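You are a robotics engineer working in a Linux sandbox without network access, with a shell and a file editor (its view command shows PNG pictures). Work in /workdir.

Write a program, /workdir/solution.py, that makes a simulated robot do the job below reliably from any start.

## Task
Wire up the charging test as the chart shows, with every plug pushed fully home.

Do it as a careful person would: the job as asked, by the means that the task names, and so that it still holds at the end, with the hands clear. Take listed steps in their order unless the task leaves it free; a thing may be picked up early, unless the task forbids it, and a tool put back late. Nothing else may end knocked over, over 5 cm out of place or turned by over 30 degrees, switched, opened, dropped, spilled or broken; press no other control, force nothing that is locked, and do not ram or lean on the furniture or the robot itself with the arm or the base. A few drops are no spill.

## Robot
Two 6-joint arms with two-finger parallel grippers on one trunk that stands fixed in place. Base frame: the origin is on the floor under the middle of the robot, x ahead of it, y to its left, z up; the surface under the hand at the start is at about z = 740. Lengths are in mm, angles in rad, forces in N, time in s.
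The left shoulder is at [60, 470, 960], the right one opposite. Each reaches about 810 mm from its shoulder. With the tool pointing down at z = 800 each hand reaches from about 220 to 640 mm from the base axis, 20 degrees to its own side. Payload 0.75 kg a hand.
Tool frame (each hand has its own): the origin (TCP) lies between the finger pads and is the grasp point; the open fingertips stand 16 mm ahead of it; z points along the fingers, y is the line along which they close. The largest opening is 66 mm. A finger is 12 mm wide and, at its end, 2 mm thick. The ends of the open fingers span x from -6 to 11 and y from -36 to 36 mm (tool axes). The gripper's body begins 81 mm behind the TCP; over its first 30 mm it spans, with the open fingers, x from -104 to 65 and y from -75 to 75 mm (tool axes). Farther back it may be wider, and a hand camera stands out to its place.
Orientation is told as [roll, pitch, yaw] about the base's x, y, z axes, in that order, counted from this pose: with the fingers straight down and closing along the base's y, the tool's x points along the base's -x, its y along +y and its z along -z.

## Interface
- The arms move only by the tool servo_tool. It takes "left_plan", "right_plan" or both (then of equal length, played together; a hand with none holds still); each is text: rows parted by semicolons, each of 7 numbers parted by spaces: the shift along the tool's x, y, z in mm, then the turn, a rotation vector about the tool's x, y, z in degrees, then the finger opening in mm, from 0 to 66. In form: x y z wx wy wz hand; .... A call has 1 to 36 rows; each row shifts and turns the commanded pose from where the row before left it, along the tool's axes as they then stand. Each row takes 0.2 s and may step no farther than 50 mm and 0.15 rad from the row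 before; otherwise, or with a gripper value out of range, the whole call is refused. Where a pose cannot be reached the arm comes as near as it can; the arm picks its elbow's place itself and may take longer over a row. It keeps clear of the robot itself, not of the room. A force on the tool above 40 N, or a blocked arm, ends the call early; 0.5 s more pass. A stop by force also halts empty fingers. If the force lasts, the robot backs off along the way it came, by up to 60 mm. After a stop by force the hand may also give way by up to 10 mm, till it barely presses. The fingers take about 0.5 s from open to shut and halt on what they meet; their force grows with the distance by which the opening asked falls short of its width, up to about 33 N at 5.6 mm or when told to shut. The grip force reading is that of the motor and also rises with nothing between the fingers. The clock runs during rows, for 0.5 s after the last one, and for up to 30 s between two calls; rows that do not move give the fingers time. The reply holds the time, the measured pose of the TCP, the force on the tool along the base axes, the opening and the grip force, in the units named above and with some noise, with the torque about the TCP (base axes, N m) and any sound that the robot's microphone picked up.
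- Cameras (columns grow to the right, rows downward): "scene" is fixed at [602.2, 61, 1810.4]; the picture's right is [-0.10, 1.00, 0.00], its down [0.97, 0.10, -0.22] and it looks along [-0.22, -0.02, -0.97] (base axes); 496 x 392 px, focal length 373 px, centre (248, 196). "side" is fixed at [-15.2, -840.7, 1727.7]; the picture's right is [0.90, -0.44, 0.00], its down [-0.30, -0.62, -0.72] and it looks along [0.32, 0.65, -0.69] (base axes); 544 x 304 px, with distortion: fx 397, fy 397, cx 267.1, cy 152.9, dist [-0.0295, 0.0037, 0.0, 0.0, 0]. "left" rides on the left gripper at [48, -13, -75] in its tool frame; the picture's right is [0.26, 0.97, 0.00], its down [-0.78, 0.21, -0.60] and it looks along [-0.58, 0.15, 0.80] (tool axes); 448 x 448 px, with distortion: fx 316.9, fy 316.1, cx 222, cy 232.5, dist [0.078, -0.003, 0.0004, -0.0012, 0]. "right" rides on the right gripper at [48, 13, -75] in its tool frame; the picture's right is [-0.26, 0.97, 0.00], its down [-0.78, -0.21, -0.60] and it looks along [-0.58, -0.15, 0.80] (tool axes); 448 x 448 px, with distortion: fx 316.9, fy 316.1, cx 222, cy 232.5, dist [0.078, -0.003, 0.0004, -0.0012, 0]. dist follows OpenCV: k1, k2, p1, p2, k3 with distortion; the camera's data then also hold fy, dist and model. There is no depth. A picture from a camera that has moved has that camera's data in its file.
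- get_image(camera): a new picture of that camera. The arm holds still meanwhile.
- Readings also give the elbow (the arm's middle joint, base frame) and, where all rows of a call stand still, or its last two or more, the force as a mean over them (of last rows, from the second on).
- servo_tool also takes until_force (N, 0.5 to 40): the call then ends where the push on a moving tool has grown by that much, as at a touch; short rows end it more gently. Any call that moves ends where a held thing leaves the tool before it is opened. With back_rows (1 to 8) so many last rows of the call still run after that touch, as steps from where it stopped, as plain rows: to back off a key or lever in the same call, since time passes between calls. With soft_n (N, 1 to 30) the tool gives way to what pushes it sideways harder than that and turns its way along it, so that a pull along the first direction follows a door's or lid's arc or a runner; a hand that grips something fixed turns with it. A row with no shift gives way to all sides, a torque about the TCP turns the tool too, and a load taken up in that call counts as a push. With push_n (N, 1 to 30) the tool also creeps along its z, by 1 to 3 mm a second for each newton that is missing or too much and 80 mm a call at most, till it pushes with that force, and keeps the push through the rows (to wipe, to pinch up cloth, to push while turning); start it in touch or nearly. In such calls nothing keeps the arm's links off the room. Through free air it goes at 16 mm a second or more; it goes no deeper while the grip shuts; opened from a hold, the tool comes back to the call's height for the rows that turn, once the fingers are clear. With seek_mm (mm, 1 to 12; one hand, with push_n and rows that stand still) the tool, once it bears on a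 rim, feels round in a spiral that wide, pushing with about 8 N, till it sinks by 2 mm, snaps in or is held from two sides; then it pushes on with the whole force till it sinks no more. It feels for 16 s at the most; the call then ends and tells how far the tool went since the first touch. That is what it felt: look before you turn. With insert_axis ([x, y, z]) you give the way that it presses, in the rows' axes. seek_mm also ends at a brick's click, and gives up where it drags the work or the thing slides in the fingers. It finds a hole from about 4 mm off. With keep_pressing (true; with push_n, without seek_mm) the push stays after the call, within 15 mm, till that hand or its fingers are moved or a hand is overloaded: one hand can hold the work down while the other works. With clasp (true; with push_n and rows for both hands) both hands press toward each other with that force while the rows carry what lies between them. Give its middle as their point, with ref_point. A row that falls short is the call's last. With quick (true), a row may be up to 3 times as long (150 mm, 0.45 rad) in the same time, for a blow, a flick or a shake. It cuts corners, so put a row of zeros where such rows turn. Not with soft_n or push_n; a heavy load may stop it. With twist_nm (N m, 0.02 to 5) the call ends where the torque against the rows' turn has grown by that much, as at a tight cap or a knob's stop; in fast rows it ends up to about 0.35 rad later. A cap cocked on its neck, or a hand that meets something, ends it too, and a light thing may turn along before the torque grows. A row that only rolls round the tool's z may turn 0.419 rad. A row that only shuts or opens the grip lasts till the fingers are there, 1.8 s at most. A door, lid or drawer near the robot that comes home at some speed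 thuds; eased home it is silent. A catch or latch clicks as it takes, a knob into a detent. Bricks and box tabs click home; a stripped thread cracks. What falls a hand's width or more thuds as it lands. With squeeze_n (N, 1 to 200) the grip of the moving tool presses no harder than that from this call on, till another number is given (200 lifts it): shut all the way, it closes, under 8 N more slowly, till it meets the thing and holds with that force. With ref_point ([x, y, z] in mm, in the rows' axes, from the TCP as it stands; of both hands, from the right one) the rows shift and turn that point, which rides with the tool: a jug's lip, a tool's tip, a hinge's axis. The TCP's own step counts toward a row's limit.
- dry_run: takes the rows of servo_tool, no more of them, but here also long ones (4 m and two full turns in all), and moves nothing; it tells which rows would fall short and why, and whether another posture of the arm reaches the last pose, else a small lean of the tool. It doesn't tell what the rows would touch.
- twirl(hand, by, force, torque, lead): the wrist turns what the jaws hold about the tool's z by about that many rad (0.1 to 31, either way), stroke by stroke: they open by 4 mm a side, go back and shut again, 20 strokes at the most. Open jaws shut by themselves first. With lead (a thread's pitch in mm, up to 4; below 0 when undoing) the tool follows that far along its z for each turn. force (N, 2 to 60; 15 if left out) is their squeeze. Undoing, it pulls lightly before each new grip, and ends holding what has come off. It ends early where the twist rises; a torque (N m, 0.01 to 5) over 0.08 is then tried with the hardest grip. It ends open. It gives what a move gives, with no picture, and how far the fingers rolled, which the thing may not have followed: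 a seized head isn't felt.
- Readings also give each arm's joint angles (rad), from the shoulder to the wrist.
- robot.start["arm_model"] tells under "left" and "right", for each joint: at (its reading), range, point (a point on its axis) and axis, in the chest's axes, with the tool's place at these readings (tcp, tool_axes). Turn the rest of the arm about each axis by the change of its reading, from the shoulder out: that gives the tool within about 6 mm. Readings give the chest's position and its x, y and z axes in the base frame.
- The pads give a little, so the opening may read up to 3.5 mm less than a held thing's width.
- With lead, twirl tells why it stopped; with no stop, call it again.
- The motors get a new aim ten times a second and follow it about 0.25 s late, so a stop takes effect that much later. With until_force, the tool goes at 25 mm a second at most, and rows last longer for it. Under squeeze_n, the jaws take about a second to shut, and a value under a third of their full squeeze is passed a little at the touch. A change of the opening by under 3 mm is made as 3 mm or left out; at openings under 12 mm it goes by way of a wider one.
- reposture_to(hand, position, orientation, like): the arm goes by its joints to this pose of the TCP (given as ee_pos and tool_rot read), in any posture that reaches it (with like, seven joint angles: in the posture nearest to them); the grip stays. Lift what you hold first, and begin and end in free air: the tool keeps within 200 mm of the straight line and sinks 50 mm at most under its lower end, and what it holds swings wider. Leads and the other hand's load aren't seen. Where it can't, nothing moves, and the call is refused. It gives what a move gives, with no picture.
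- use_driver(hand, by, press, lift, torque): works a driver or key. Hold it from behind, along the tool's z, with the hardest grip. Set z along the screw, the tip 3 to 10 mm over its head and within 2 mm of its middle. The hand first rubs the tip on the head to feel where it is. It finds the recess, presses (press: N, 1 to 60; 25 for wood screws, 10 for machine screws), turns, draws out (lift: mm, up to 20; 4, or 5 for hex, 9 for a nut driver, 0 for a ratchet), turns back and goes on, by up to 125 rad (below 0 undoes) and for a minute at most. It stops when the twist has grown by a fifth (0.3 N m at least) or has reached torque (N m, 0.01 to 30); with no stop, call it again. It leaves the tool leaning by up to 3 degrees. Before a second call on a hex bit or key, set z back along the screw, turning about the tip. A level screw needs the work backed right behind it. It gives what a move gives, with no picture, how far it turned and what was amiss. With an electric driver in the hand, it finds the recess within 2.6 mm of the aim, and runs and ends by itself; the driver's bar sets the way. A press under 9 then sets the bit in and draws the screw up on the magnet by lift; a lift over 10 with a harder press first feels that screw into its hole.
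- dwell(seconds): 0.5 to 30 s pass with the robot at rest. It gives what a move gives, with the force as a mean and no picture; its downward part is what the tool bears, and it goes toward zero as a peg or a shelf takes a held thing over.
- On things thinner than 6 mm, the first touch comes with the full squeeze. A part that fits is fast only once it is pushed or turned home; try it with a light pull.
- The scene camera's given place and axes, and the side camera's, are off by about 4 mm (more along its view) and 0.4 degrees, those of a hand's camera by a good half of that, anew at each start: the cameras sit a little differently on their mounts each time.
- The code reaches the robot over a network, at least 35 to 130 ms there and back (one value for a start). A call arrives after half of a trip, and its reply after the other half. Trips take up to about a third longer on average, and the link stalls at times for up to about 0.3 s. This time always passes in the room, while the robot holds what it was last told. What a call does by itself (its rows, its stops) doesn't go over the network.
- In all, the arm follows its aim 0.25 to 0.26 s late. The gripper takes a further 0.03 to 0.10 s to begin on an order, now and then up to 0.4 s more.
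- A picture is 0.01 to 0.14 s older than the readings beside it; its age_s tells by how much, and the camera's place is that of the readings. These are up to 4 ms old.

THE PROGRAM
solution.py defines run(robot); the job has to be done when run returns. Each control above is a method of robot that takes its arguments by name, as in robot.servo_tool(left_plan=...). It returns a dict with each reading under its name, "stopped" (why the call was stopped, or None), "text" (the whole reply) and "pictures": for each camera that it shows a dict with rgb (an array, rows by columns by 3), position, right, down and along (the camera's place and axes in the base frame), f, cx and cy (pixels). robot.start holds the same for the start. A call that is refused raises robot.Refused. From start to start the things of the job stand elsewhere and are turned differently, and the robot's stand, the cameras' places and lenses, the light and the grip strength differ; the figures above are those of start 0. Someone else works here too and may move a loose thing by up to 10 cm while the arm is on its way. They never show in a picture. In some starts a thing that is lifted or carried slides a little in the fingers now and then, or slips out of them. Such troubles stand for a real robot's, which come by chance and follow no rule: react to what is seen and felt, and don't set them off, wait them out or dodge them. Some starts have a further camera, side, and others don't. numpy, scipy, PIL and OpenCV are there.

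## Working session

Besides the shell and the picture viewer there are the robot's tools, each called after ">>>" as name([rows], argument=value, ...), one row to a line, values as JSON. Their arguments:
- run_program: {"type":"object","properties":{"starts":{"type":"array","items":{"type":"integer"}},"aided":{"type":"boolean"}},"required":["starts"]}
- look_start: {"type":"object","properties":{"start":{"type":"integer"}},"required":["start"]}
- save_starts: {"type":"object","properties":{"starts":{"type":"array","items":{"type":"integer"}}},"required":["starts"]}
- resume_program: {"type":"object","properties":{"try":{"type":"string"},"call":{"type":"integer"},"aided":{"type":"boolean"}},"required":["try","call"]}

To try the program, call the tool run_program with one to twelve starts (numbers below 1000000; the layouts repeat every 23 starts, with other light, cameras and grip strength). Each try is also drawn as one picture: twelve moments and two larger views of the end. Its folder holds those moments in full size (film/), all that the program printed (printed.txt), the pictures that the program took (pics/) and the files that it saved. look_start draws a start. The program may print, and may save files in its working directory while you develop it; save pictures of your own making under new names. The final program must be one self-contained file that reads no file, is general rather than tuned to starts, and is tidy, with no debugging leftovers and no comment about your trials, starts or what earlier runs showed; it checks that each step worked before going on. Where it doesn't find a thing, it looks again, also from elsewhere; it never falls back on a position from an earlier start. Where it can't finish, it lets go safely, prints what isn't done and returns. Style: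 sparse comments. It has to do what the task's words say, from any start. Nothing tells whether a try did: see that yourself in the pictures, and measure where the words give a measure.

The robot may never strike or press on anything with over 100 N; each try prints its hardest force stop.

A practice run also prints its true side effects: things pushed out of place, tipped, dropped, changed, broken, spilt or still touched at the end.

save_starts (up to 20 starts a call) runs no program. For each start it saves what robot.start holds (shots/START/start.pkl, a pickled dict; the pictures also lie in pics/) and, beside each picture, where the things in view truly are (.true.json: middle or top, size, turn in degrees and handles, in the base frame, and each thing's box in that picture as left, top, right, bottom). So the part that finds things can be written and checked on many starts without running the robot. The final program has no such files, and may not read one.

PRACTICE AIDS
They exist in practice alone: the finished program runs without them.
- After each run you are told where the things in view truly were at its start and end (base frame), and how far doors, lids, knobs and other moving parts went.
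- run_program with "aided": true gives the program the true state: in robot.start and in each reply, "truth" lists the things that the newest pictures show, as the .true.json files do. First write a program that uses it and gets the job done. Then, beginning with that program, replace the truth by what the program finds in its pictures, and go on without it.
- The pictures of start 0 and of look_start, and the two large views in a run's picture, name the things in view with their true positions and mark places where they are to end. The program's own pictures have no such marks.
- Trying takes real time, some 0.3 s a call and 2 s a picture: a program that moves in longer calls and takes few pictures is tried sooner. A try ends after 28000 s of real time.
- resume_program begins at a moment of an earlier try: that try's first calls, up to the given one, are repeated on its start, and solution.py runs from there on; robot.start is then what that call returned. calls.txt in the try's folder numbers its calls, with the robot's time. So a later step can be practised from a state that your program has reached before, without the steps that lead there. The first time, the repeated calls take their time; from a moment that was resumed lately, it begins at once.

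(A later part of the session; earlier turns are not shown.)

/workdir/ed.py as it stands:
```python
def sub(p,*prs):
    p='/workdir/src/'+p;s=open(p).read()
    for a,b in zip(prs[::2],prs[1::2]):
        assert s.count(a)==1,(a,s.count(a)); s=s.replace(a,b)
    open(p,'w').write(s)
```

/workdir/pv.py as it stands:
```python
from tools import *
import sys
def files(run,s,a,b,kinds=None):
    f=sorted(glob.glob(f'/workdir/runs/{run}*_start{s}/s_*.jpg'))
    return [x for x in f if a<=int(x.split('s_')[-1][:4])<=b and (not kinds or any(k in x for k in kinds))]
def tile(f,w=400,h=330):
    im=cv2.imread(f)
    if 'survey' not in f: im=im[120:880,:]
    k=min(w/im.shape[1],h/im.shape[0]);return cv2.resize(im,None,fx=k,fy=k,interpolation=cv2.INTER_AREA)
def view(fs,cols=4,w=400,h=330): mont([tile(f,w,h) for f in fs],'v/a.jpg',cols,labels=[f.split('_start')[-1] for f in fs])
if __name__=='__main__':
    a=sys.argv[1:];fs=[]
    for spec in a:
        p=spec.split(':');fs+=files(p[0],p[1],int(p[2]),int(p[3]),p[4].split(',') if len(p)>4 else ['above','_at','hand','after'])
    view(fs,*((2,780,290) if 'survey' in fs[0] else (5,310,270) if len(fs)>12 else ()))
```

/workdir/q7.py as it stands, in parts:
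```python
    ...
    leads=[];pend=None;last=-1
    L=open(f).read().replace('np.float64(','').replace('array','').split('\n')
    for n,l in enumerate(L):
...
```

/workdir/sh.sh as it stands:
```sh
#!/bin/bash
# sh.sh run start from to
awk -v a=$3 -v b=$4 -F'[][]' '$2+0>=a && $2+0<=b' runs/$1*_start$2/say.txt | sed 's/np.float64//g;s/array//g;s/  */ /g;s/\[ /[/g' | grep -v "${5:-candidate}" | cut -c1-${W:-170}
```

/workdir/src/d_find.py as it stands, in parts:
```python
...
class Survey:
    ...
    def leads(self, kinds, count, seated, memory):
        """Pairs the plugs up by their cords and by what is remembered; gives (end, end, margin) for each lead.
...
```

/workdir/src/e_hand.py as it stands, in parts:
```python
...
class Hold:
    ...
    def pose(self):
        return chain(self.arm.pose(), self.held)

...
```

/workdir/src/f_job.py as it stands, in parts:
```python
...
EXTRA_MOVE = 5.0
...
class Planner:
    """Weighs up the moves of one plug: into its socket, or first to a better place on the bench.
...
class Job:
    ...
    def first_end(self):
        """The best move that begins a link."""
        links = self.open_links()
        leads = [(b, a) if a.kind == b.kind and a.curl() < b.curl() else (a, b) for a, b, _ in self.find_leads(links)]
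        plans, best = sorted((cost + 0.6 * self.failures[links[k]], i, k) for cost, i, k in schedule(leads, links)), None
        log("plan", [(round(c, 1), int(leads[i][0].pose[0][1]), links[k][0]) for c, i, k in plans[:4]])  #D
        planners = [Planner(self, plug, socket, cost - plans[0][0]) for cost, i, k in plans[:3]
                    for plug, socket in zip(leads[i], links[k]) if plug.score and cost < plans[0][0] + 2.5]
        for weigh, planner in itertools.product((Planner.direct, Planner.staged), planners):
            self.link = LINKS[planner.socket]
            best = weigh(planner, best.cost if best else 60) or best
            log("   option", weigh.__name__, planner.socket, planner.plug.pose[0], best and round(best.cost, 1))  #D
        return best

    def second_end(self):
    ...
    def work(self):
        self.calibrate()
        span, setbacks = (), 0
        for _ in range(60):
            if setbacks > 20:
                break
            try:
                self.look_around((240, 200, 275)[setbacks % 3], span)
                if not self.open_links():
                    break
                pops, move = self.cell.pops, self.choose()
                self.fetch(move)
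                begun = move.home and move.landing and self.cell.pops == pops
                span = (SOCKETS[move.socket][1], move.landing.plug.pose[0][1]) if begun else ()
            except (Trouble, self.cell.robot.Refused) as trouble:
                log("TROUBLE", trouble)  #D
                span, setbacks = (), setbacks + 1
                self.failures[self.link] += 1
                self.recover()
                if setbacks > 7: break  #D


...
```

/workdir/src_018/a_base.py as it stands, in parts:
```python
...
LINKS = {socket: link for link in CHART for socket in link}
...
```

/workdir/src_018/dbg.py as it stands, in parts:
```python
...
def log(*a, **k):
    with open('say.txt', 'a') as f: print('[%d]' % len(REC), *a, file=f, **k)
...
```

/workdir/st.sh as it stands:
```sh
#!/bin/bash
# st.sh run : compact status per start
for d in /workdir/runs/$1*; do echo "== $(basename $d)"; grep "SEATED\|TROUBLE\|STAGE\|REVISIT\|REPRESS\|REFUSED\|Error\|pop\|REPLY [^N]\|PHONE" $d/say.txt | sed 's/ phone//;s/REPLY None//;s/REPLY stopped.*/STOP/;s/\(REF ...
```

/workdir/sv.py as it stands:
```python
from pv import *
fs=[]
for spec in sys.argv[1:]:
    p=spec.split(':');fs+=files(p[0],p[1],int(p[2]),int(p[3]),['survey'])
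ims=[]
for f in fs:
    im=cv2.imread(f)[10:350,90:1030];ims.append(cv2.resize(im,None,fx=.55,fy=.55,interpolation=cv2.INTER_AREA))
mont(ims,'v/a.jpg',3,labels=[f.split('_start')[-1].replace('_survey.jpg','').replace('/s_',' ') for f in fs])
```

View /workdir/v/a.jpg

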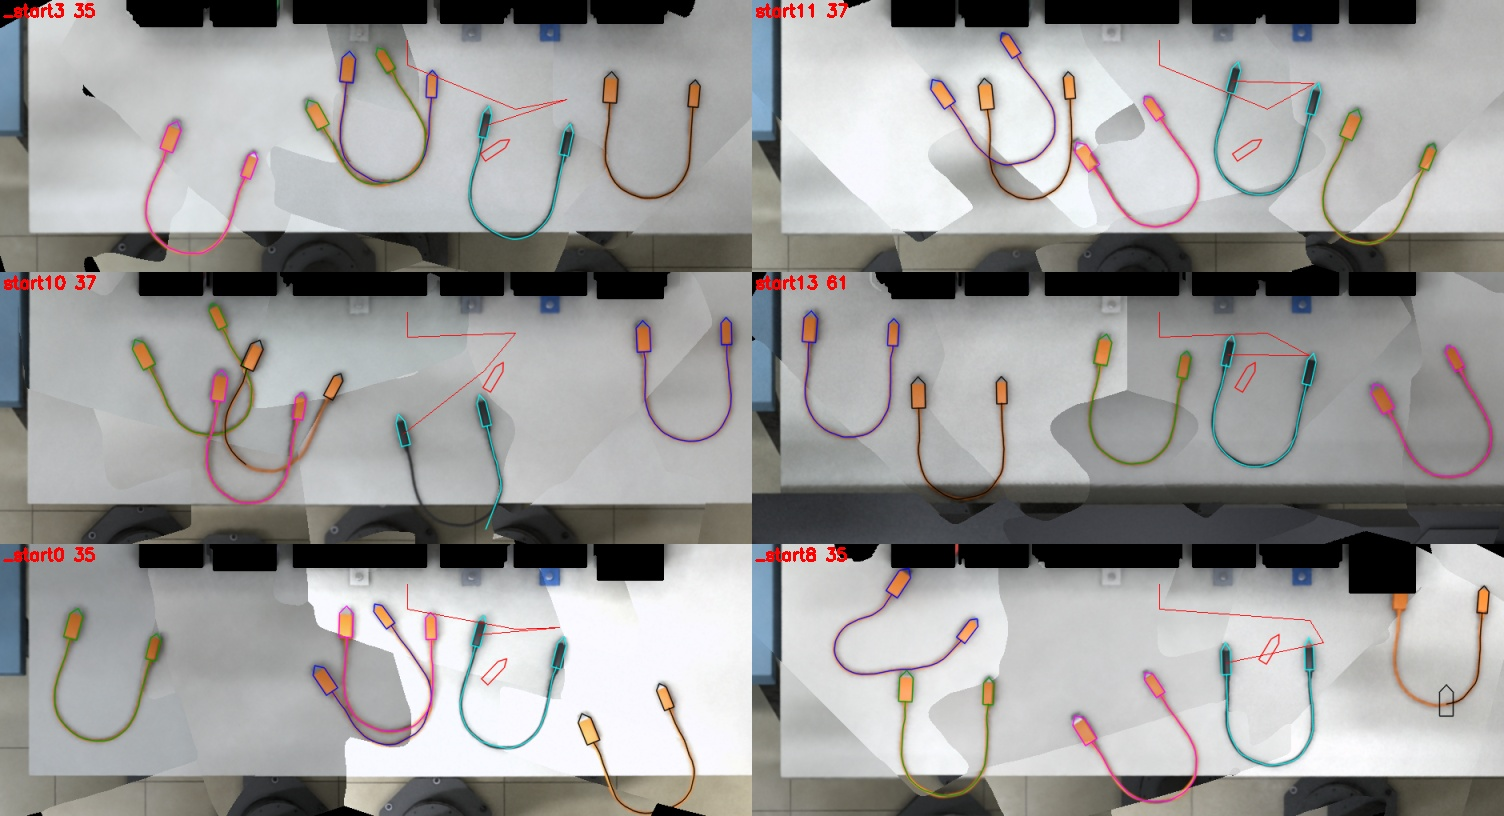

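```bash
cd /workdir; W=150 ./sh.sh 018 8 35 35 xxx
```

```text
[35] candidate [-116. -123.] 0 [(0.75, np.True_), (0.75, np.True_)]
[35] candidate [-112. -228.] 0 [(0.55, np.True_), (0.55, np.True_)]
[35] candidate [-91. 436.] 190 [(0.33, np.True_), (0.33, np.True_)]
[35] candidate [-120. 440.] 10 [(0.64, np.True_), (0.64, np.True_)]
[35] candidate [12. 436.] 350 [(0.32, np.True_), (0.32, np.True_)]
[35] candidate [-23. 436.] 190 [(0.33, np.True_), (0.33, np.True_)]
[35] candidate [-59. 436.] 190 [(0.33, np.True_), (0.33, np.True_)]
[35] candidate [-271. 211.] 290 [(0.56, np.True_), (0.56, np.True_)]
[35] candidate [-269. -1.] 50 [(0.44, np.True_), (0.44, np.True_)]
[35] candidate [-267. 252.] 60 [(0.0, np.True_), (0.0, np.True_)]
[35] candidate [-203. -231.] 180 [(0.0, np.True_), (0.0, np.True_)]
[35] candidate [9. -272.] 180 [(0.0, np.True_), (0.0, np.True_)]
[35] candidate [15. -73.] 180 [(0.17, np.True_), (0.17, np.True_)]
[35] candidate [-190. -125.] 180 [(0.0, np.True_), (0.0, np.True_)]
[35] candidate [-269. -66.] 300 [(0.0, np.True_), (0.0, np.True_)]
[35] candidate [30. 300.] 180 [(0.0, np.True_), (0.0, np.True_)]
[35] candidate [-181. -232.] 190 [(0.0, np.True_), (0.0, np.True_)]
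[35] candidate [-7. -119.] 260 [(0.12, np.True_), (0.12, np.True_)]
[35] lead (([-119., -123.]), 2, 0.75) (([-112., -227.]), 2, 0.55) cost 24 margin 51
[35] candidate [-40. -444.] 0 [(0.42, np.False_), (0.96, np.True_)]
[35] candidate [-19. 286.] 330 [(0.97, np.True_), (0.65, np.True_)]
[35] candidate [-80. 200.] 320 [(0.65, np.False_), (0.96, np.True_)]
[35] candidate [-157. 175.] 0 [(0.55, np.False_), (0.79, np.True_)]
[35] candidate [-45. -339.] 0 [(0.45, np.True_), (0.4, np.False_)]
[35] candidate [-152. 278.] 0 [(0.83, np.True_), (0.54, np.True_)]
[35] candidate [-148. -35.] 30 [(0.62, np.False_), (0.8, np.True_)]
[35] candidate [-205. 52.] 30 [(0.93, np.True_), (0.64, np.True_)]
[35] candidate [-284. 236.] 90 [(0.5, np.False_), (0.4, np.False_)]
[35] candidate [-282. 210.] 280 [(0.37, np.False_), (0.48, np.False_)]
[35] candidate [-269. -79.] 320 [(0.27, np.False_), (0.28, np.False_)]
[35] candidate [-280. 2.] 220 [(0.19, np.False_), (0.2, np.False_)]
[35] candidate [-271. 264.] 60 [(0.32, np.False_), (0.33, np.False_)]
[35] candidate [-126. -440.] 180 [(0.24, np.False_), (0.26, np.False_)]
[35] candidate [-139. -435.] 170 [(0.23, np.False_), (0.3, np.False_)]
[35] candidate [-235. -85.] 0 [(0.3, np.False_), (0.21, np.False_)]
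[35] lead (([-21., 287.]), -33, 0.97) (([-80., 200.]), -37, 0.96) cost 10 margin 29
[35] lead (([-153., 277.]), -3, 0.83) (([-158., 174.]), -2, 0.79) cost 18 margin 55
[35] lead (([-205., 53.]), 32, 0.93) (([-148., -34.]), 34, 0.8) cost 14 margin 55
[35] plan [((3.6), [(-123, 'HUB IN'), (53, 'HUB 3'), (277, 'METER OUT'), (286, 'HUB 1')]), ((4.2), [(53, 'HUB 3'), (-123, 'HUB IN'), (277, 'METER OUT'
[35] options [('HUB IN', True, (0.0), (0.0)), ('SUPPLY OUT', True, (2.4), (0.0))]
[35] ===== HUB IN [-21. -39.9 36. ] 0.0
[35] pick left round [-118.85 -123.17 5.47] 2 (40, 0, -2, 7, 0) mess 0.0 cost 0.0 out [0. 0. 0.] [1.3 0.73 1.24 -0.82 1.13 1.62]
```

```bash
cd /workdir; python3 - <<'E'
from ed import sub
sub('f_job.py','''        planners = [Planner(self, plug, socket, cost - plans[0][0]) for cost, i, k in plans[:3]
                    for plug, socket in zip(leads[i], links[k]) if plug.score and cost < plans[0][0] + 2.5]
        for weigh, planner in itertools.product((Planner.direct, Planner.staged), planners):
            self.link = LINKS[planner.socket]
            best = weigh(planner, best.cost if best else 60) or best
            log("   option", weigh.__name__, planner.socket, planner.plug.pose[0], best and round(best.cost, 1))  #D
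        return best
''','''        ends = [(plug, socket, cost - plans[0][0]) for cost, i, k in plans[:4] for plug, socket in zip(leads[i], links[k]) if plug.score]
        for (weigh, least), (plug, socket, cost) in itertools.product(((Planner.direct, 0.3), (Planner.staged, 2 * EXTRA_MOVE)), ends):
            if not best or cost + least < best.cost:
                best = weigh(Planner(self, plug, socket, cost), best.cost if best else 60) or best
                log("   option", weigh.__name__, socket, plug.pose[0], best and round(best.cost, 1))  #D
        return best
''','''        for _ in range(60):
''','''        for _ in range(60):
            if _ > 22: break  #D
''','[(round(c, 1), int(','[(round(float(c), 1), int(')
E
./mk.sh a_ b_ c_ d_ e_ f_; sed -i "s/SEATED\\\\|TROUBLE/SEATED\\\\|UNPLUG\\\\|TROUBLE/" st.sh; grep -c UNPLUG st.sh; python3 q6.py 018_start3:313:613:921 018_start11:430 2>&1 | sed 's/array//g;s/  */ /g;s/\[ /[/g' | cut -c1-260; F=3 python3 q6.py 018_start3:960 2>&1 | sed 's/array//g;s/  */ /g;s/\[ /[/g' | cut -c1-260
```

```text
1
018_start3 313 ['HUB 3', 'METER IN']
 plan [(4.1, -293, 'METER OUT'), (4.8, -89, 'HUB IN'), (6.9, -7, 'HUB 1'), (8.1, -7, 'METER OUT')]
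 option direct METER OUT [-84.06 -293.65 4.16] 0.1
 PICK METER OUT True 0.1 right wide [-84.06 -293.65 4.16] (40, 0, -2, 7, 0) mess 0.0 cost 0.0 out [0. 0. 0.] goal [-21. -237.85 36. ] 0.0 (([-159. , -344.6, 4. ]), -56) [([-75., -398., 355.]), ([-107., -373., 355.]), ([-52., -238., 40.])]
 time 6.3
018_start3 613 ['GREEN phone', 'HUB 1', 'HUB 3', 'HUB IN', 'METER IN', 'METER OUT', 'SUPPLY OUT', 'YELLOW phone']
 plan [(1.1, -47, 'HUB 2')]
 option direct HUB 2 [-95.66 -47.69 4.33] 28.5
 option direct RED phone [-215.13 -68.51 6.5 ] 28.5
 option staged HUB 2 [-95.66 -47.69 4.33] 28.5
 option staged RED phone [-215.13 -68.51 6.5 ] 12.4
 PICK RED phone False 12.4 left narrow [-215.13 -68.51 6.5 ] (24, 1, -9, 7, 0) mess 0.1 cost 3.9 out [0. 0. 0.] goal [-100. 300. 8.] 0.0 (([-180. , 193.25, 4.5 ]), -44) [([-130., 189., 355.]), ([-130., 189., 355.]), ([-100., 300., 40.])]
 time 15.8
018_start3 921 ['GREEN phone', 'HUB 1', 'HUB 2', 'HUB 3', 'HUB IN', 'METER IN', 'METER OUT', 'SUPPLY OUT', 'YELLOW phone']
 option direct None
 PICK RED phone False 9.1 right narrow [-156.3 -0.43 6.45] (24, 1, -2, 7, 0) mess 0.0 cost 2.6 out [0. 0. 0.] goal [-180. -30. 7.95] 0.0 None [([-156., -0., 150.]), ([-180., -30., 150.])]
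 time 8.4
018_start11 430 ['HUB 3', 'HUB IN', 'METER IN', 'METER OUT', 'SUPPLY OUT', 'YELLOW phone']
 plan [(1.1, 176, 'HUB 1'), (2.9, 231, 'HUB 1'), (6.2, 176, 'HUB 2'), (6.4, 231, 'HUB 2')]
 option direct HUB 1 [-92.57 176.6 4.44] 1.0
 option direct GREEN phone [-81.11 74.15 3.83] 1.0
 PICK HUB 1 True 1.0 left wide [-92.57 176.6 4.44] (40, 0, -2, 7, 0) mess 0.0 cost 0.0 out [0. 0. 0.] goal [-21. 80. 36.] 0.0 (([-159., 3., 4.]), -56) [([-89., 74., 378.]), ([-121., -20., 378.]), ([-52., 80., 40.])]
 time 6.8
018_start3 960 ['GREEN phone', 'HUB 1', 'HUB 2', 'HUB 3', 'HUB IN', 'METER IN', 'METER OUT', 'SUPPLY OUT', 'YELLOW phone']
 option direct None
 PICK RED phone False 9.8 right narrow [-187.15 -3.69 6.34] (24, 1, -2, 7, 0) mess 0.0 cost 2.7 out [0. 0. 0.] goal [-140. 0. 7.84] -0.6 None [([-187., -4., 150.]), ([-140., 0., 150.])]
 time 9.6
```

>>> run_program(starts=[3,11,10,0,8,19])

```text
start 3: the program ran to its end; ended at 839 s after 491 calls; force stops 0; side effects: none; picture: runs/027_start3/film.png
truly, at the start (base frame, mm): charging lead middle [246.0, 237.0, 742.0]; wide plug middle [347.0, 255.0, 744.0], turned -111.0 degrees; narrow plug middle [311.0, 157.0, 744.0], turned -111.0 degrees; charging lead middle [334.0, -14.0, 742.0]; wide plug middle [375.0, 76.0, 744.0], turned -61.0 degrees; narrow plug middle [442.0, -11.0, 744.0], turned -58.0 degrees; charging lead middle [334.0, -8.0, 744.0]; wide plug middle [433.0, 34.0, 744.0], turned -97.0 degrees; narrow plug middle [411.0, -70.0, 744.0], turned -93.0 degrees; charging lead middle [315.0, -340.0, 742.0]; wide plug middle [407.0, -294.0, 744.0], turned -95.0 degrees; narrow plug middle [399.0, -398.0, 744.0], turned -95.0 degrees; power lead middle [265.0, -169.0, 742.0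]; round plug middle [364.0, -137.0, 745.0], turned -102.0 degrees; round plug middle [342.0, -239.0, 745.0], turned -102.0 degrees; cased phone middle [561.0, -318.0, 776.0], turned -90.0 degrees
truly, at the end (base frame, mm): charging lead middle [409.0, 150.0, 765.0]; wide plug middle [476.0, 41.0, 776.0], turned -92.0 degrees; narrow plug middle [476.0, 256.0, 775.0], turned -90.0 degrees; charging lead middle [405.0, 138.0, 758.0]; wide plug middle [476.0, 80.0, 776.0], turned -90.0 degrees; narrow plug middle [477.0, 164.0, 776.0], turned -90.0 degrees; charging lead middle [402.0, -99.0, 765.0]; wide plug middle [476.0, 0.0, 776.0], turned -89.0 degrees; narrow plug middle [477.0, -198.0, 776.0], turned -90.0 degrees; charging lead middle [390.0, -278.0, 758.0]; wide plug middle [477.0, -238.0, 776.0], turned -90.0 degrees; narrow plug middle [477.0, -318.0, 776.0], turned -90.0 degrees; power lead middle [389.0, -79.0, 757.0]; round plug middle [477.0, -40.0, 776.0], turned -90.0 degrees; round plug middle [477.0, -120.0, 776.0], turned -89.0 degrees; cased phone middle [561.0, -318.0, 776.0], turned -90.0 degrees

start 11: the program ran to its end; ended at 787 s after 513 calls; force stops 0; side effects: none; picture: runs/027_start11/film.png
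truly, at the start (base frame, mm): charging lead middle [358.0, 90.0, 742.0]; wide plug middle [401.0, 183.0, 744.0], turned -55.0 degrees; narrow plug middle [460.0, 98.0, 744.0], turned -55.0 degrees; charging lead middle [315.0, 70.0, 743.0]; wide plug middle [399.0, 127.0, 744.0], turned -84.0 degrees; narrow plug middle [409.0, 24.0, 744.0], turned -84.0 degrees; charging lead middle [280.0, -89.0, 742.0]; wide plug middle [323.0, 4.0, 744.0], turned -56.0 degrees; narrow plug middle [382.0, -82.0, 744.0], turned -56.0 degrees; charging lead middle [260.0, -344.0, 742.0]; wide plug middle [362.0, -331.0, 744.0], turned -113.0 degrees; narrow plug middle [321.0, -426.0, 744.0], turned -113.0 degrees; power lead middle [319.0, -211.0, 742.0]; round plug middle [419.0, -183.0, 745.0], turned -105.0 degrees; round plug middle [393.0, -284.0, 745.0], turned -105.0 degrees; cased phone middle [561.0, 113.0, 776.0], turned -90.0 degrees
truly, at the end (base frame, mm): charging lead middle [410.0, 100.0, 761.0]; wide plug middle [476.0, -10.0, 776.0], turned -90.0 degrees; narrow plug middle [477.0, 205.0, 776.0], turned -90.0 degrees; charging lead middle [406.0, 82.0, 773.0]; wide plug middle [476.0, 30.0, 777.0], turned -90.0 degrees; narrow plug middle [477.0, 113.0, 776.0], turned -90.0 degrees; charging lead middle [402.0, -149.0, 765.0]; wide plug middle [476.0, -50.0, 776.0], turned -89.0 degrees; narrow plug middle [476.0, -248.0, 777.0], turned -91.0 degrees; charging lead middle [390.0, -328.0, 759.0]; wide plug middle [476.0, -288.0, 777.0], turned -90.0 degrees; narrow plug middle [477.0, -369.0, 776.0], turned -90.0 degrees; power lead middle [389.0, -131.0, 758.0]; round plug middle [476.0, -90.0, 776.0], turned -88.0 degrees; round plug middle [477.0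, -170.0, 776.0], turned -90.0 degrees; speaker cover middle [468.0, 550.0, 754.0], turned -90.0 degrees

start 10: the program ran to its end; ended at 1636 s after 906 calls; force stops 0; side effects: none; picture: runs/027_start10/film.png
truly, at the start (base frame, mm): charging lead middle [408.0, 104.0, 742.0]; wide plug middle [464.0, 191.0, 744.0], turned -63.0 degrees; narrow plug middle [511.0, 99.0, 744.0], turned -64.0 degrees; charging lead middle [324.0, 61.0, 744.0]; wide plug middle [424.0, 95.0, 745.0], turned -99.0 degrees; narrow plug middle [399.0, -5.0, 744.0], turned -101.0 degrees; charging lead middle [363.0, 37.0, 744.0]; wide plug middle [463.0, 52.0, 746.0], turned -114.0 degrees; narrow plug middle [425.0, -49.0, 744.0], turned -116.0 degrees; charging lead middle [401.0, -492.0, 742.0]; wide plug middle [486.0, -434.0, 744.0], turned -87.0 degrees; narrow plug middle [492.0, -538.0, 744.0], turned -87.0 degrees; power lead middle [294.0, -205.0, 742.0]; round plug middle [369.0, -133.0, 745.0], turned -76.0 degrees; round plug middle [393.0, -234.0, 745.0], turned -76.0 degrees; cased phone middle [611.0, 63.0, 776.0], turned -90.0 degrees
truly, at the end (base frame, mm): charging lead middle [401.0, 132.0, 767.0]; wide plug middle [383.0, 102.0, 758.0], turned -109.0 degrees; narrow plug middle [527.0, 156.0, 776.0], turned -90.0 degrees; charging lead middle [451.0, -200.0, 765.0]; wide plug middle [526.0, -100.0, 776.0], turned -90.0 degrees; narrow plug middle [527.0, -298.0, 776.0], turned -91.0 degrees; charging lead middle [451.0, 3.0, 760.0]; wide plug middle [526.0, -20.0, 776.0], turned -92.0 degrees; narrow plug middle [514.0, 63.0, 776.0], turned -90.0 degrees; charging lead middle [440.0, -379.0, 759.0]; wide plug middle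 [527.0, -338.0, 776.0], turned -90.0 degrees; narrow plug middle [527.0, -418.0, 776.0], turned -90.0 degrees; power lead middle [439.0, -180.0, 757.0]; round plug middle [527.0, -140.0, 776.0], turned -89.0 degrees; round plug middle [526.0, -220.0, 776.0], turned -89.0 degrees; speaker cover middle [518.0, 500.0, 754.0], turned -90.0 degrees
Not done: HUB 2 to RED phone

start 0: the program ran to its end; ended at 794 s after 488 calls; force stops 0; side effects: none; picture: runs/027_start0/film.png
truly, at the start (base frame, mm): charging lead middle [366.0, 351.0, 742.0]; wide plug middle [466.0, 376.0, 744.0], turned -106.0 degrees; narrow plug middle [437.0, 277.0, 744.0], turned -106.0 degrees; charging lead middle [367.0, -25.0, 742.0]; wide plug middle [398.0, 66.0, 744.0], turned -56.0 degrees; narrow plug middle [477.0, -9.0, 744.0], turned -54.0 degrees; charging lead middle [376.0, -16.0, 743.0]; wide plug middle [466.0, 36.0, 744.0], turned -92.0 degrees; narrow plug middle [463.0, -69.0, 744.0], turned -88.0 degrees; charging lead middle [274.0, -347.0, 741.0]; wide plug middle [336.0, -265.0, 744.0], turned -68.0 degrees; narrow plug middle [376.0, -361.0, 744.0], turned -68.0 degrees; power lead middle [357.0, -157.0, 742.0]; round plug middle [457.0, -130.0, 745.0], turned -105.0 degrees; round plug middle [431.0, -230.0, 745.0], turned -105.0 degrees; cased phone middle [611.0, 163.0, 776.0], turned -90.0 degrees
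truly, at the end (base frame, mm): charging lead middle [461.0, 147.0, 764.0]; wide plug middle [526.0, 40.0, 776.0], turned -90.0 degrees; narrow plug middle [527.0, 255.0, 776.0], turned -90.0 degrees; charging lead middle [456.0, 140.0, 759.0]; wide plug middle [526.0, 80.0, 776.0], turned -91.0 degrees; narrow plug middle [527.0, 163.0, 776.0], turned -90.0 degrees; charging lead middle [452.0, -98.0, 764.0]; wide plug middle [527.0, 0.0, 776.0], turned -90.0 degrees; narrow plug middle [527.0, -198.0, 776.0], turned -91.0 degrees; charging lead middle [440.0, -278.0, 758.0]; wide plug middle [526.0, -238.0, 776.0], turned -90.0 degrees; narrow plug middle [527.0, -318.0, 776.0], turned -90.0 degrees; power lead middle [439.0, -80.0, 758.0]; round plug middle [527.0, -40.0, 776.0], turned -90.0 degrees; round plug middle [527.0, -120.0, 776.0], turned -88.0 degrees; speaker cover middle [518.0, 600.0, 754.0], turned -90.0 degrees

start 8: the program ran to its end; ended at 810 s after 489 calls; force stops 0; side effects: none; picture: runs/027_start8/film.png
truly, at the start (base frame, mm): charging lead middle [247.0, 330.0, 742.0]; wide plug middle [339.0, 377.0, 744.0], turned -93.0 degrees; narrow plug middle [333.0, 273.0, 744.0], turned -93.0 degrees; charging lead middle [384.0, 407.0, 742.0]; wide plug middle [469.0, 384.0, 744.0], turned -125.0 degrees; narrow plug middle [409.0, 299.0, 744.0], turned -125.0 degrees; charging lead middle [240.0, 63.0, 742.0]; wide plug middle [285.0, 156.0, 744.0], turned -57.0 degrees; narrow plug middle [342.0, 69.0, 744.0], turned -57.0 degrees; charging lead middle [361.0, -287.0, 742.0]; wide plug middle [453.0, -240.0, 744.0], turned -94.0 degrees; narrow plug middle [446.0, -344.0, 744.0], turned -94.0 degrees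; power lead middle [285.0, -78.0, 742.0]; round plug middle [373.0, -23.0, 745.0], turned -88.0 degrees; round plug middle [376.0, -127.0, 745.0], turned -88.0 degrees; cased phone middle [561.0, 355.0, 776.0], turned -90.0 degrees
truly, at the end (base frame, mm): charging lead middle [408.0, 201.0, 759.0]; wide plug middle [476.0, 180.0, 776.0], turned -90.0 degrees; narrow plug middle [477.0, 263.0, 776.0], turned -90.0 degrees; charging lead middle [403.0, 8.0, 767.0]; wide plug middle [476.0, 100.0, 776.0], turned -89.0 degrees; narrow plug middle [477.0, -98.0, 776.0], turned -90.0 degrees; charging lead middle [413.0, 246.0, 761.0]; wide plug middle [476.0, 141.0, 776.0], turned -91.0 degrees; narrow plug middle [476.0, 355.0, 776.0], turned -90.0 degrees; charging lead middle [390.0, -178.0, 758.0]; wide plug middle [477.0, -138.0, 776.0], turned -90.0 degrees; narrow plug middle [477.0, -218.0, 776.0], turned -90.0 degrees; power lead middle [389.0, 20.0, 758.0]; round plug middle [477.0, 60.0, 776.0], turned -90.0 degrees; round plug middle [477.0, -20.0, 775.0], turned -90.0 degrees; blue return box left inner wall middle [373.0, -603.0, 741.0], turned to 0.0 degrees (shut 90.0, open 0.0)
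truly, parts that move: blue return box left inner wall turns from 90 (shut) to 0 (open) degrees: 0 at the start, 0 to 0 on the way, 0 at the end

start 19: the program ran to its end; ended at 838 s after 526 calls; force stops 0; side effects: none; picture: runs/027_start19/film.png
truly, at the start (base frame, mm): charging lead middle [312.0, 218.0, 742.0]; wide plug middle [413.0, 237.0, 744.0], turned -111.0 degrees; narrow plug middle [377.0, 139.0, 744.0], turned -110.0 degrees; charging lead middle [365.0, 31.0, 742.0]; wide plug middle [423.0, 82.0, 744.0], turned -62.0 degrees; narrow plug middle [472.0, -10.0, 744.0], turned -62.0 degrees; charging lead middle [269.0, -32.0, 741.0]; wide plug middle [350.0, 33.0, 745.0], turned -81.0 degrees; narrow plug middle [364.0, -70.0, 744.0], turned -82.0 degrees; charging lead middle [315.0, -443.0, 742.0]; wide plug middle [372.0, -357.0, 744.0], turned -65.0 degrees; narrow plug middle [417.0, -451.0, 744.0], turned -65.0 degrees; power lead middle [347.0, -175.0, 742.0]; round plug middle [443.0, -136.0, 745.0], turned -98.0 degrees; round plug middle [428.0, -239.0, 745.0], turned -98.0 degrees; cased phone middle [611.0, -418.0, 776.0], turned -90.0 degrees
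truly, at the end (base frame, mm): charging lead middle [474.0, 40.0, 766.0]; wide plug middle [526.0, -60.0, 777.0], turned -90.0 degrees; narrow plug middle [527.0, 155.0, 776.0], turned -90.0 degrees; charging lead middle [455.0, 31.0, 764.0]; wide plug middle [526.0, -20.0, 775.0], turned -91.0 degrees; narrow plug middle [527.0, 63.0, 776.0], turned -90.0 degrees; charging lead middle [451.0, -200.0, 764.0]; wide plug middle [526.0, -101.0, 776.0], turned -89.0 degrees; narrow plug middle [527.0, -298.0, 776.0], turned -91.0 degrees; charging lead middle [440.0, -381.0, 758.0]; wide plug middle [525.0, -338.0, 776.0], turned -89.0 degrees; narrow plug middle [527.0, -418.0, 776.0], turned -90.0 degrees; power lead middle [439.0, -179.0, 756.0]; round plug middle [526.0, -140.0, 776.0], turned -89.0 degrees; round plug middle [526.0, -220.0, 776.0], turned -90.0 degrees; cased phone middle [611.0, -418.0, 776.0], turned -90.0 degrees
```

```bash
cd /workdir; ./st.sh 027; grep "=====\|STAGE\|pick\|TROUBLE\|SEATED\|single\|UNPL\|above" runs/027_start10/say.txt | sed 's/np.float64//g;s/array//g;s/  */ /g;s/\[ /[/g' | cut -c1-190 | tail -n +22; python3 sv.py 027:10:250:906
```

```text
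== 027_start0
[68] +HUB IN [106] +SUPPLY OUT [152] +METER OUT [190] +YELLOW [236] +HUB 3 [243] STAGE [304] +METER IN [348] +HUB 1 [384] +GREEN [430] +RED [470] +HUB 2 
taps 11
== 027_start10
[64] +HUB IN [97] +SUPPLY OUT [143] +METER IN [190] +HUB 3 [236] +YELLOW [272] +METER OUT [336] PHONE 2 [348] PHONE 2 [348] +GREEN [408] +HUB 1 [425] STAGE [487] +RED [493] STAGE [551] STOP [605] TROUBLE the plug does not go in [643] TROUBLE the plug cannot be made out in the fingers [673] TROUBLE the plug is not between the fingers [690] STAGE [733] TROUBLE the fingers did not shut on the plug alone [754] STAGE [791] STAGE [794] TROUBLE the plug does not lie where it was seen [813] STAGE [817] TROUBLE the plug does not lie where it was seen [836] STAGE [867] STAGE [877] TROUBLE the fingers did not shut on the plug alone [898] STAGE [905] TROUBLE the plug is not between the fingers 
taps 25
== 027_start11
[65] +HUB IN [101] +SUPPLY OUT [148] +METER OUT [181] +YELLOW [230] +HUB 3 [268] +METER IN [335] +HUB 1 [370] +GREEN [416] +HUB 2 [425] STAGE [495] +RED 
taps 14
== 027_start19
[63] +HUB IN [92] +SUPPLY OUT [136] +METER IN [182] +HUB 3 [226] +YELLOW [259] +METER OUT [308] +HUB 1 [344] +GREEN [388] +RED [394] STAGE [508] +HUB 2 
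taps 18
== 027_start3
[66] +HUB IN [97] +SUPPLY OUT [145] +METER OUT [178] +YELLOW [230] +HUB 3 [260] +METER IN [303] +HUB 1 [310] STAGE [372] +GREEN [418] +HUB 2 [475] +RED 
taps 13
== 027_start8
[13] PHONE 3 [67] +HUB IN [105] +SUPPLY OUT [149] PHONE 3 [149] +METER OUT [214] +YELLOW [259] +HUB 3 [297] +METER IN [360] +GREEN [395] +HUB 1 [440] +RED [471] +HUB 2 
taps 15
[244] pick right wide [-165.78 -202.8 4.14] 61 (40, 0, -2, 7, 0) mess 0.2 cost 0.3 out [0. 0. 0.] [0.08 -0.06 2.53 -1.85 -0.61 1.22]
[247] above 0.93 True [1.02 1.65 -0.53 -1.03 -1.56 -0.34]
[272] SEATED METER OUT
[291] ===== GREEN phone [-19.56 163.24 35.8 ] -0.0 cost 2.9 (([-211.51, 189.54, 4.5 ]), 92) [([-75. , 153.25, 355. ]), ([-165.48, 203.56, 355. ]), ([-50.56, 163.24, 40. ])]
[291] pick left narrow [-115.64 52.99 3.86] -26 (40, 0, -2, 7, 0) mess 0.0 cost 0.0 out [0. 0. 0.] [1.1 0.65 1.39 -0.69 0.68 1.12]
[293] above 1.00 True [1.33 -0.21 -0.37 1.03 -0.73 0.75]
[348] SEATED GREEN phone
[355] ===== HUB 1 [-21. 80. 36.] 0.0 cost 0.4 None [([-218.58, 195.2 , 150. ]), ([-52., 80., 150.])]
[355] pick right wide [-218.58 195.2 4.19] 94 (40, 0, -2, 7, 0) mess 0.2 cost 0.4 out [0. 0. 0.] [0.97 0.6 1.48 0.8 0.6 -1.1 ]
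[357] above 0.95 True [-0.03 3.22 -0.51 0.34 -1.93 0.23]
[408] SEATED HUB 1
[425] STAGE HUB 2 [-140. 30. 4.25] -0.6 cost 10.3 (([-212.82, 17.42, 4. ]), -65) [([-93.08, 179.13, 377.5 ]), ([-183.87, -17.37, 377.5 ]), ([-140., 30., 40.])]
[425] pick left wide [-76.27 289.42 4.25] 26 (40, 0, -2, 7, 0) mess 0.0 cost 0.0 out [0. 0. 0.] [0.92 0.48 1.7 -0.82 1.05 1.86]
[427] above 1.00 True [1.64 0.81 0.08 0.92 0.66 1.46]
[459] ===== RED phone [-19.45 255.25 35.8 ] -0.0 cost 10.0 (([-184.39, 281.56, 4.5 ]), 79) [([-119.69, 136.42, 377.5 ]), ([-149.36, 295.57, 377.5 ]), ([-50.45, 255.25, 40. ])]
[459] pick left narrow [-234.62 -6.01 3.8 ] -45 (24, 0, -2, 7, 0) mess 0.0 cost 1.4 out [0. 0. 0.] [1.22 0.74 1.12 -0.2 0.96 0.54]
[462] above 1.00 True [0.33 0.33 -0.64 0.33 -0.35 0.96]
[487] SEATED RED phone
[493] STAGE HUB 2 [-200. 240. 4.29] 0.6 cost 12.4 None [([-195.52, 296.58, 150. ]), ([-200., 240., 150.])]
[493] pick left wide [-195.52 296.58 4.29] 78 (40, 0, -2, 7, 0) mess 0.2 cost 0.7 out [0. 0. 0.] [1.03 0.66 1.36 -0.43 1.7 2.47]
[495] above 0.92 True [2.04 3.91 0.41 -0.4 -1.88 1.16]
[526] ===== HUB 2 [-21. 40. 36.] 0.0 cost 0.5 None [([-199.09, 245. , 150. ]), ([-52. , 40. , 101.06])]
[526] pick right wide [-199.09 245. 4.36] 54 (40, 0, -2, 7, 0) mess 0.0 cost 0.5 out [0. 0. 0.] [1.2 0.7 1.29 -0.31 0.48 0.61]
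[528] above 0.86 True [1.95 1.74 0.48 -1.92 -3.37 1.12]
[605] TROUBLE the plug does not go in
[631] ===== HUB 2 [-21. 40. 36.] 0.0 cost 26.7 None [([-100.06, 46.9 , 82.61]), ([-52. , 40. , 100.37])]
[631] pick right wide [-100.06 46.9 4.43] -7 (15, 0, 4, 7, 0) mess 5.6 cost 23.7 out [0. 0. 0.] [0.91 0.7 1.15 -0.19 1.15 1.22]
[634] above 0.56 True [2.38 -3. 0.49 -0.02 -0.41 4.58]
[643] TROUBLE the plug cannot be made out in the fingers
[664] ===== HUB 2 [-21. 40. 36.] 0.0 cost 24.9 None [([-100.15, 48.23, 82.15]), ([-52. , 40. , 100.93])]
[664] pick right wide [-100.15 48.23 4.43] -6 (15, 0, -2, 7, 0) mess 6.2 cost 18.9 out [0. 0. 0.] [0.92 0.68 1.18 -0.19 1.14 1.21]
[667] above 0.55 True [1.84 -2.67 0.53 -0.43 -0.24 4.47]
[673] TROUBLE the plug is not between the fingers
[690] STAGE HUB 2 [-200. 210. 4.23] 0.6 cost 27.5 None [([-99.69, 46.55, 62. ]), ([-200., 210., 62.])]
[690] pick right wide [-99.69 46.55 4.23] -4 (40, 1, 0, 5.5, 12) mess 2.0 cost 12.9 out [0. 0. 0.] [0.67 0.43 1.77 0.98 0.65 -1.47]
[722] ===== HUB 2 [-21. 40. 36.] 0.0 cost 21.3 None [([-107.4 , 74.28, 146.48]), ([-52. , 40. , 100.2])]
[722] pick right wide [-107.4 74.28 4.28] 10 (15, 0, 4, 4.5, 0) mess 7.0 cost 21.3 out [0. 0. 0.] [0.93 0.71 1.13 -0.15 1.1 0.93]
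[725] above 0.59 True [0.94 -1.44 0.03 -2.64 -0.46 1.68]
[733] TROUBLE the fingers did not shut on the plug alone
[754] STAGE HUB 2 [-160. 210. 8.83] 0.6 cost 31.0 None [([-107.99, 71.92, 62. ]), ([-160., 210., 62.])]
[754] pick left wide [-107.99 71.92 8.83] 14 (40, 0, 0, 5.5, 24) mess 0.0 cost 12.9 out [0. 0. 0.] [0.74 0.5 1.66 0.89 0.7 -1.45]
[791] STAGE HUB 2 [-220. 240. 10.03] 0.6 cost 24.7 None [([-188.38, 218.3 , 150. ]), ([-220. , 240. , 146.9])]
[791] pick left wide [-188.38 218.3 8.53] 20 (24, 0, -2, 7, 0) mess 0.5 cost 2.4 out [0. 0. 0.] [1.08 0.42 1.69 -0.46 1.08 1.68]
[794] above 0.37 True [4.18 4.87 -3.64 -86.84 -24.18 -6.9 ]
[794] TROUBLE the plug does not lie where it was seen
[813] STAGE HUB 2 [-140. 210. 10.03] 0.6 cost 38.0 None [([-235.43, 201.41, 62. ]), ([-140., 210., 150.])]
[813] pick left wide [-188.38 218.3 8.53] 20 (24, 0, -9, 7, 0) mess 5.8 cost 13.1 out [-47.06 -16.9 2. ] [1.1 0.42 1.69 2.68 -1. -1.45]
[817] above 0.35 True [4.32 6.3 -3.65 -86.58 -24.74 -6.17]
[817] TROUBLE the plug does not lie where it was seen
[836] STAGE HUB 2 [-140. 210. 8.53] 0.6 cost 42.5 None [([-188.38, 218.3 , 62. ]), ([-140. , 210. , 123.43])]
[836] pick left wide [-188.38 218.3 8.53] 20 (40, 0, 0, 5.5, 15) mess 0.2 cost 14.6 out [0. 0. 0.] [0.62 0.16 2.23 1.14 0.67 -1.88]
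[867] STAGE HUB 2 [-180. 180. 9.99] 0.6 cost 54.4 None [([-205.69, 208.11, 150. ]), ([-180., 180., 150.])]
[867] pick left wide [-167.8 240.74 8.49] 143 (-10, 1, -2, 4.5, 0) mess 8.0 cost 20.9 out [-37.89 -32.62 2. ] [0.78 0.62 1.29 0.05 1.46 0.12]
[870] above 0.40 False [3.12 3.26 -0.45 3.34 -2.65 6.28]
[877] TROUBLE the fingers did not shut on the plug alone
[898] STAGE HUB 2 [-220. 240. 9.96] 0.6 cost 38.5 None [([-223.78, 224.15, 143.05]), ([-220. , 240. , 135.3])]
[898] pick left wide [-200.63 208.41 8.46] -92 (24, 0, -9, 7, 0) mess 0.7 cost 4.9 out [-23.16 15.74 2. ] [0.71 0.27 1.92 0.51 0.77 -1.22]
[901] above 0.45 False [11.09 2.38 0.24 -0.05 -2.76 8.26]
[905] TROUBLE the plug is not between the fingers
```

View /workdir/v/a.jpg

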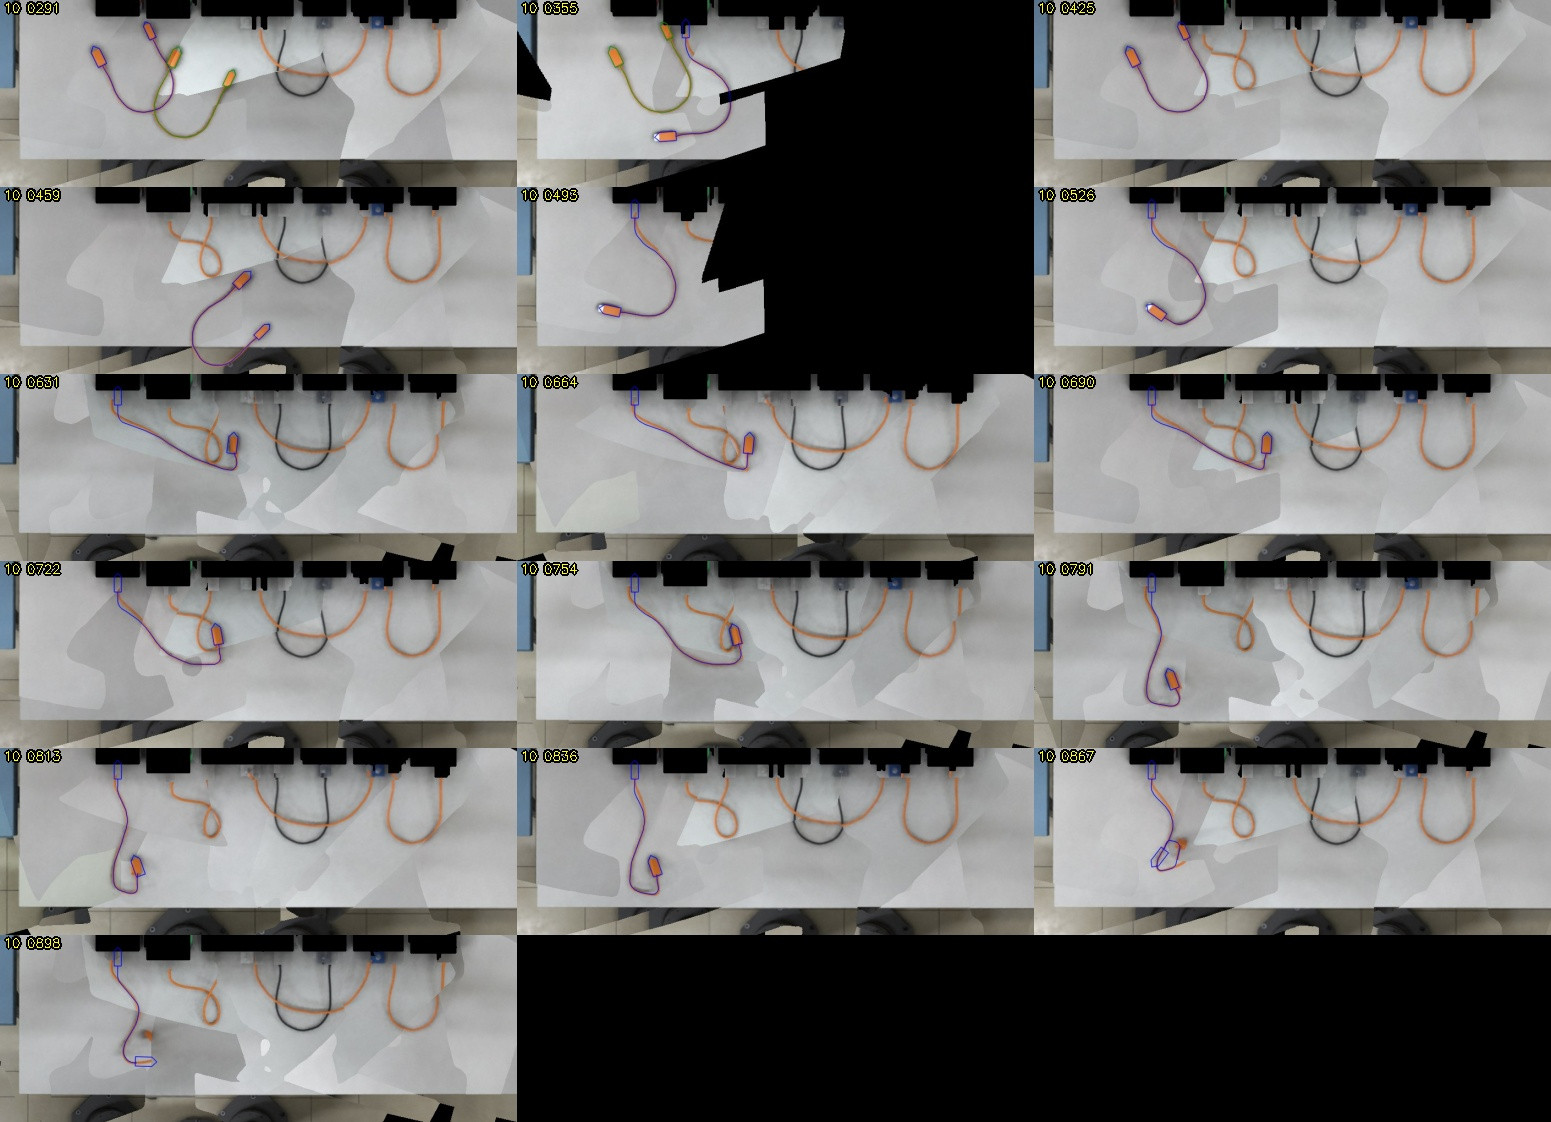

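```bash
cd /workdir; W=130 ./sh.sh 027 10 528 606 "candidate\|press 1[05]\|lined\|touch"; W=130 ./sh.sh 027 10 300 348 "candidate\|press 1[05]\|lined\|touch"; python3 pv.py 027:10:526:606 027:10:300:348:hand,after
```

```text
[528] above 0.86 True [1.95 1.74 0.48 -1.92 -3.37 1.12]
[535] at miss 1.6 share 0.79 [-0.94 -0.97 1.06 -0.05 -0.23 0.42] [0.01 1.45 -0.38 0.22 -0.02 0.08] [0. -0.1 1.9]
[536] width 17.0 17.0
[537] hand 0.72 [-0.23 -0.35 -0.29 -0.96 -1.72 0.18] w 17.0
[542] hand 0.68 [-0.01 0.05 0.05 -0.33 0.07 -0.26] w 17.0
[542] wide 0.73 [0.23 0.11 0.07 -1.77 0.01 -0.54]
[544] hand 0.50 [-0.02 -0.07 0.01 -0.11 -0.28 0.06] w 17.0
[544] wide 0.85 [-1. 0.08 0.69 -3.4 1.03 0.68]
[546] tap aim [0. 0. 0.]
[549] press 19 [4.97 0.2 0.48] [-21.3 -4.3 2.1]
[550] press 23 [5.26 0.02 0.28] [-30.9 -8.3 4. ]
[551] REPLY stopped in row 3 (right hand): the arm was blocked; the commanded pose is now the measured one ['stopped in row 3 (rig
[551] press 27 [4.69 0.62 0.59] [-0.9 -0.2 3.7]
[553] hand 0.72 [0.03 0.18 -0.01 0.16 2.94 -0.39] w 16.0
[557] tap aim [3.39 -0.18 -0.88]
[560] press 19 [5.22 0.1 -0.49] [-22.3 -3.5 4.4]
[562] hand 0.71 [0.01 0.06 0.08 0.17 0.27 -0.18] w 15.8
[564] tap aim [3.76 -0.19 -1.79]
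[567] press 19 [5.27 0.08 -1.02] [-25.2 -6.1 3.3]
[569] hand 0.78 [-0.07 0.14 -0.03 0.17 -1.27 -0.34] w 15.8
[572] tap aim [3.88 -0.17 0.21]
[575] press 19 [5.24 -0.2 -0.61] [-25. -6.5 4.2]
[577] hand 0.78 [-0.04 -0.21 0. 0.13 -0.36 -0.09] w 15.8
[579] tap aim [3.91 1.03 -0.84]
[582] press 19 [5.37 -0.17 -0.66] [-26.7 -7.9 3.7]
[584] hand 0.85 [-0.03 0.01 -0.03 0.16 0.01 -0.04] w 15.8
[586] tap aim [3.98 -1.38 -0.9 ]
[589] press 19 [5.16 -0.23 -0.64] [-26.3 -6.5 4.4]
[591] hand 0.81 [-0.04 -0.02 -0.05 0.17 0.07 -0.13] w 15.8
[593] tap aim [3.93 -0.18 -2.88]
[596] press 19 [2.63 1.48 -4.54] [-26.6 -5.9 3.4]
[598] hand 0.77 [0. 0.01 0.01 0.17 -0.04 -0.04] w 15.8
[602] tap aim [2.95 -0.13 1.34]
[605] press 19 [5.21 -0.41 -0.19] [-24.8 -6.5 4.1]
[605] TROUBLE the plug does not go in
[300] width 12.0 13.0
[301] hand 0.88 [-0.12 -0.41 0.41 0.07 -0.09 0.66] w 12.0
[301] absorb left n 82 blur 1.5 share 0.33
[307] hand 0.83 [-0.15 0.06 0.01 0.06 -0.95 -0.37] w 11.8
[309] hand 1.00 [-0.25 -0.04 -0.42 0.04 -1.08 -0.01] w 11.8
[313] tap aim [0. 0. 0.]
[316] press 19 [2.71 -5.92 -0.36] [-27.9 8.6 3.6]
[318] hand 1.00 [-0.11 0.05 -0.15 -0.01 -0.34 -0.01] w 11.8
[322] tap aim [1.41 0.11 -0.41]
[325] press 19 [2.47 -5.18 -0.82] [-31.1 11. 3.9]
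[327] hand 1.00 [-0.02 -0.01 -0.03 -0.02 0.09 0.03] w 11.8
[331] tap aim [1.24 0.1 -1.37]
[334] press 19 [3.34 -2.53 -1.25] [-29.3 12.4 5.2]
[335] REPLY None ['heard: snap']
[336] hand 1.00 [-0.08 0.01 -0.04 0.03 -1.5 -0.03] w 11.8
[336] absorb left n 108 blur 1.3 share 0.66
[336] PHONE 2 42 -15.992260398564785 -4.2529304016499205 10.836506911011734
[336] back phone [-16.56 0.04 -0. ]
[339] backed [6.06 0.63 2.54]
[345] tap aim [1.7 0.14 0.49]
[348] PHONE 2 75 -11.902462638524343 -4.55296472402797 22.448848830063874
[348] gap GREEN phone 1.00 0.96 out -0.5 skew 0 [-0.1 -0.02]
[348] SEATED GREEN phone
```

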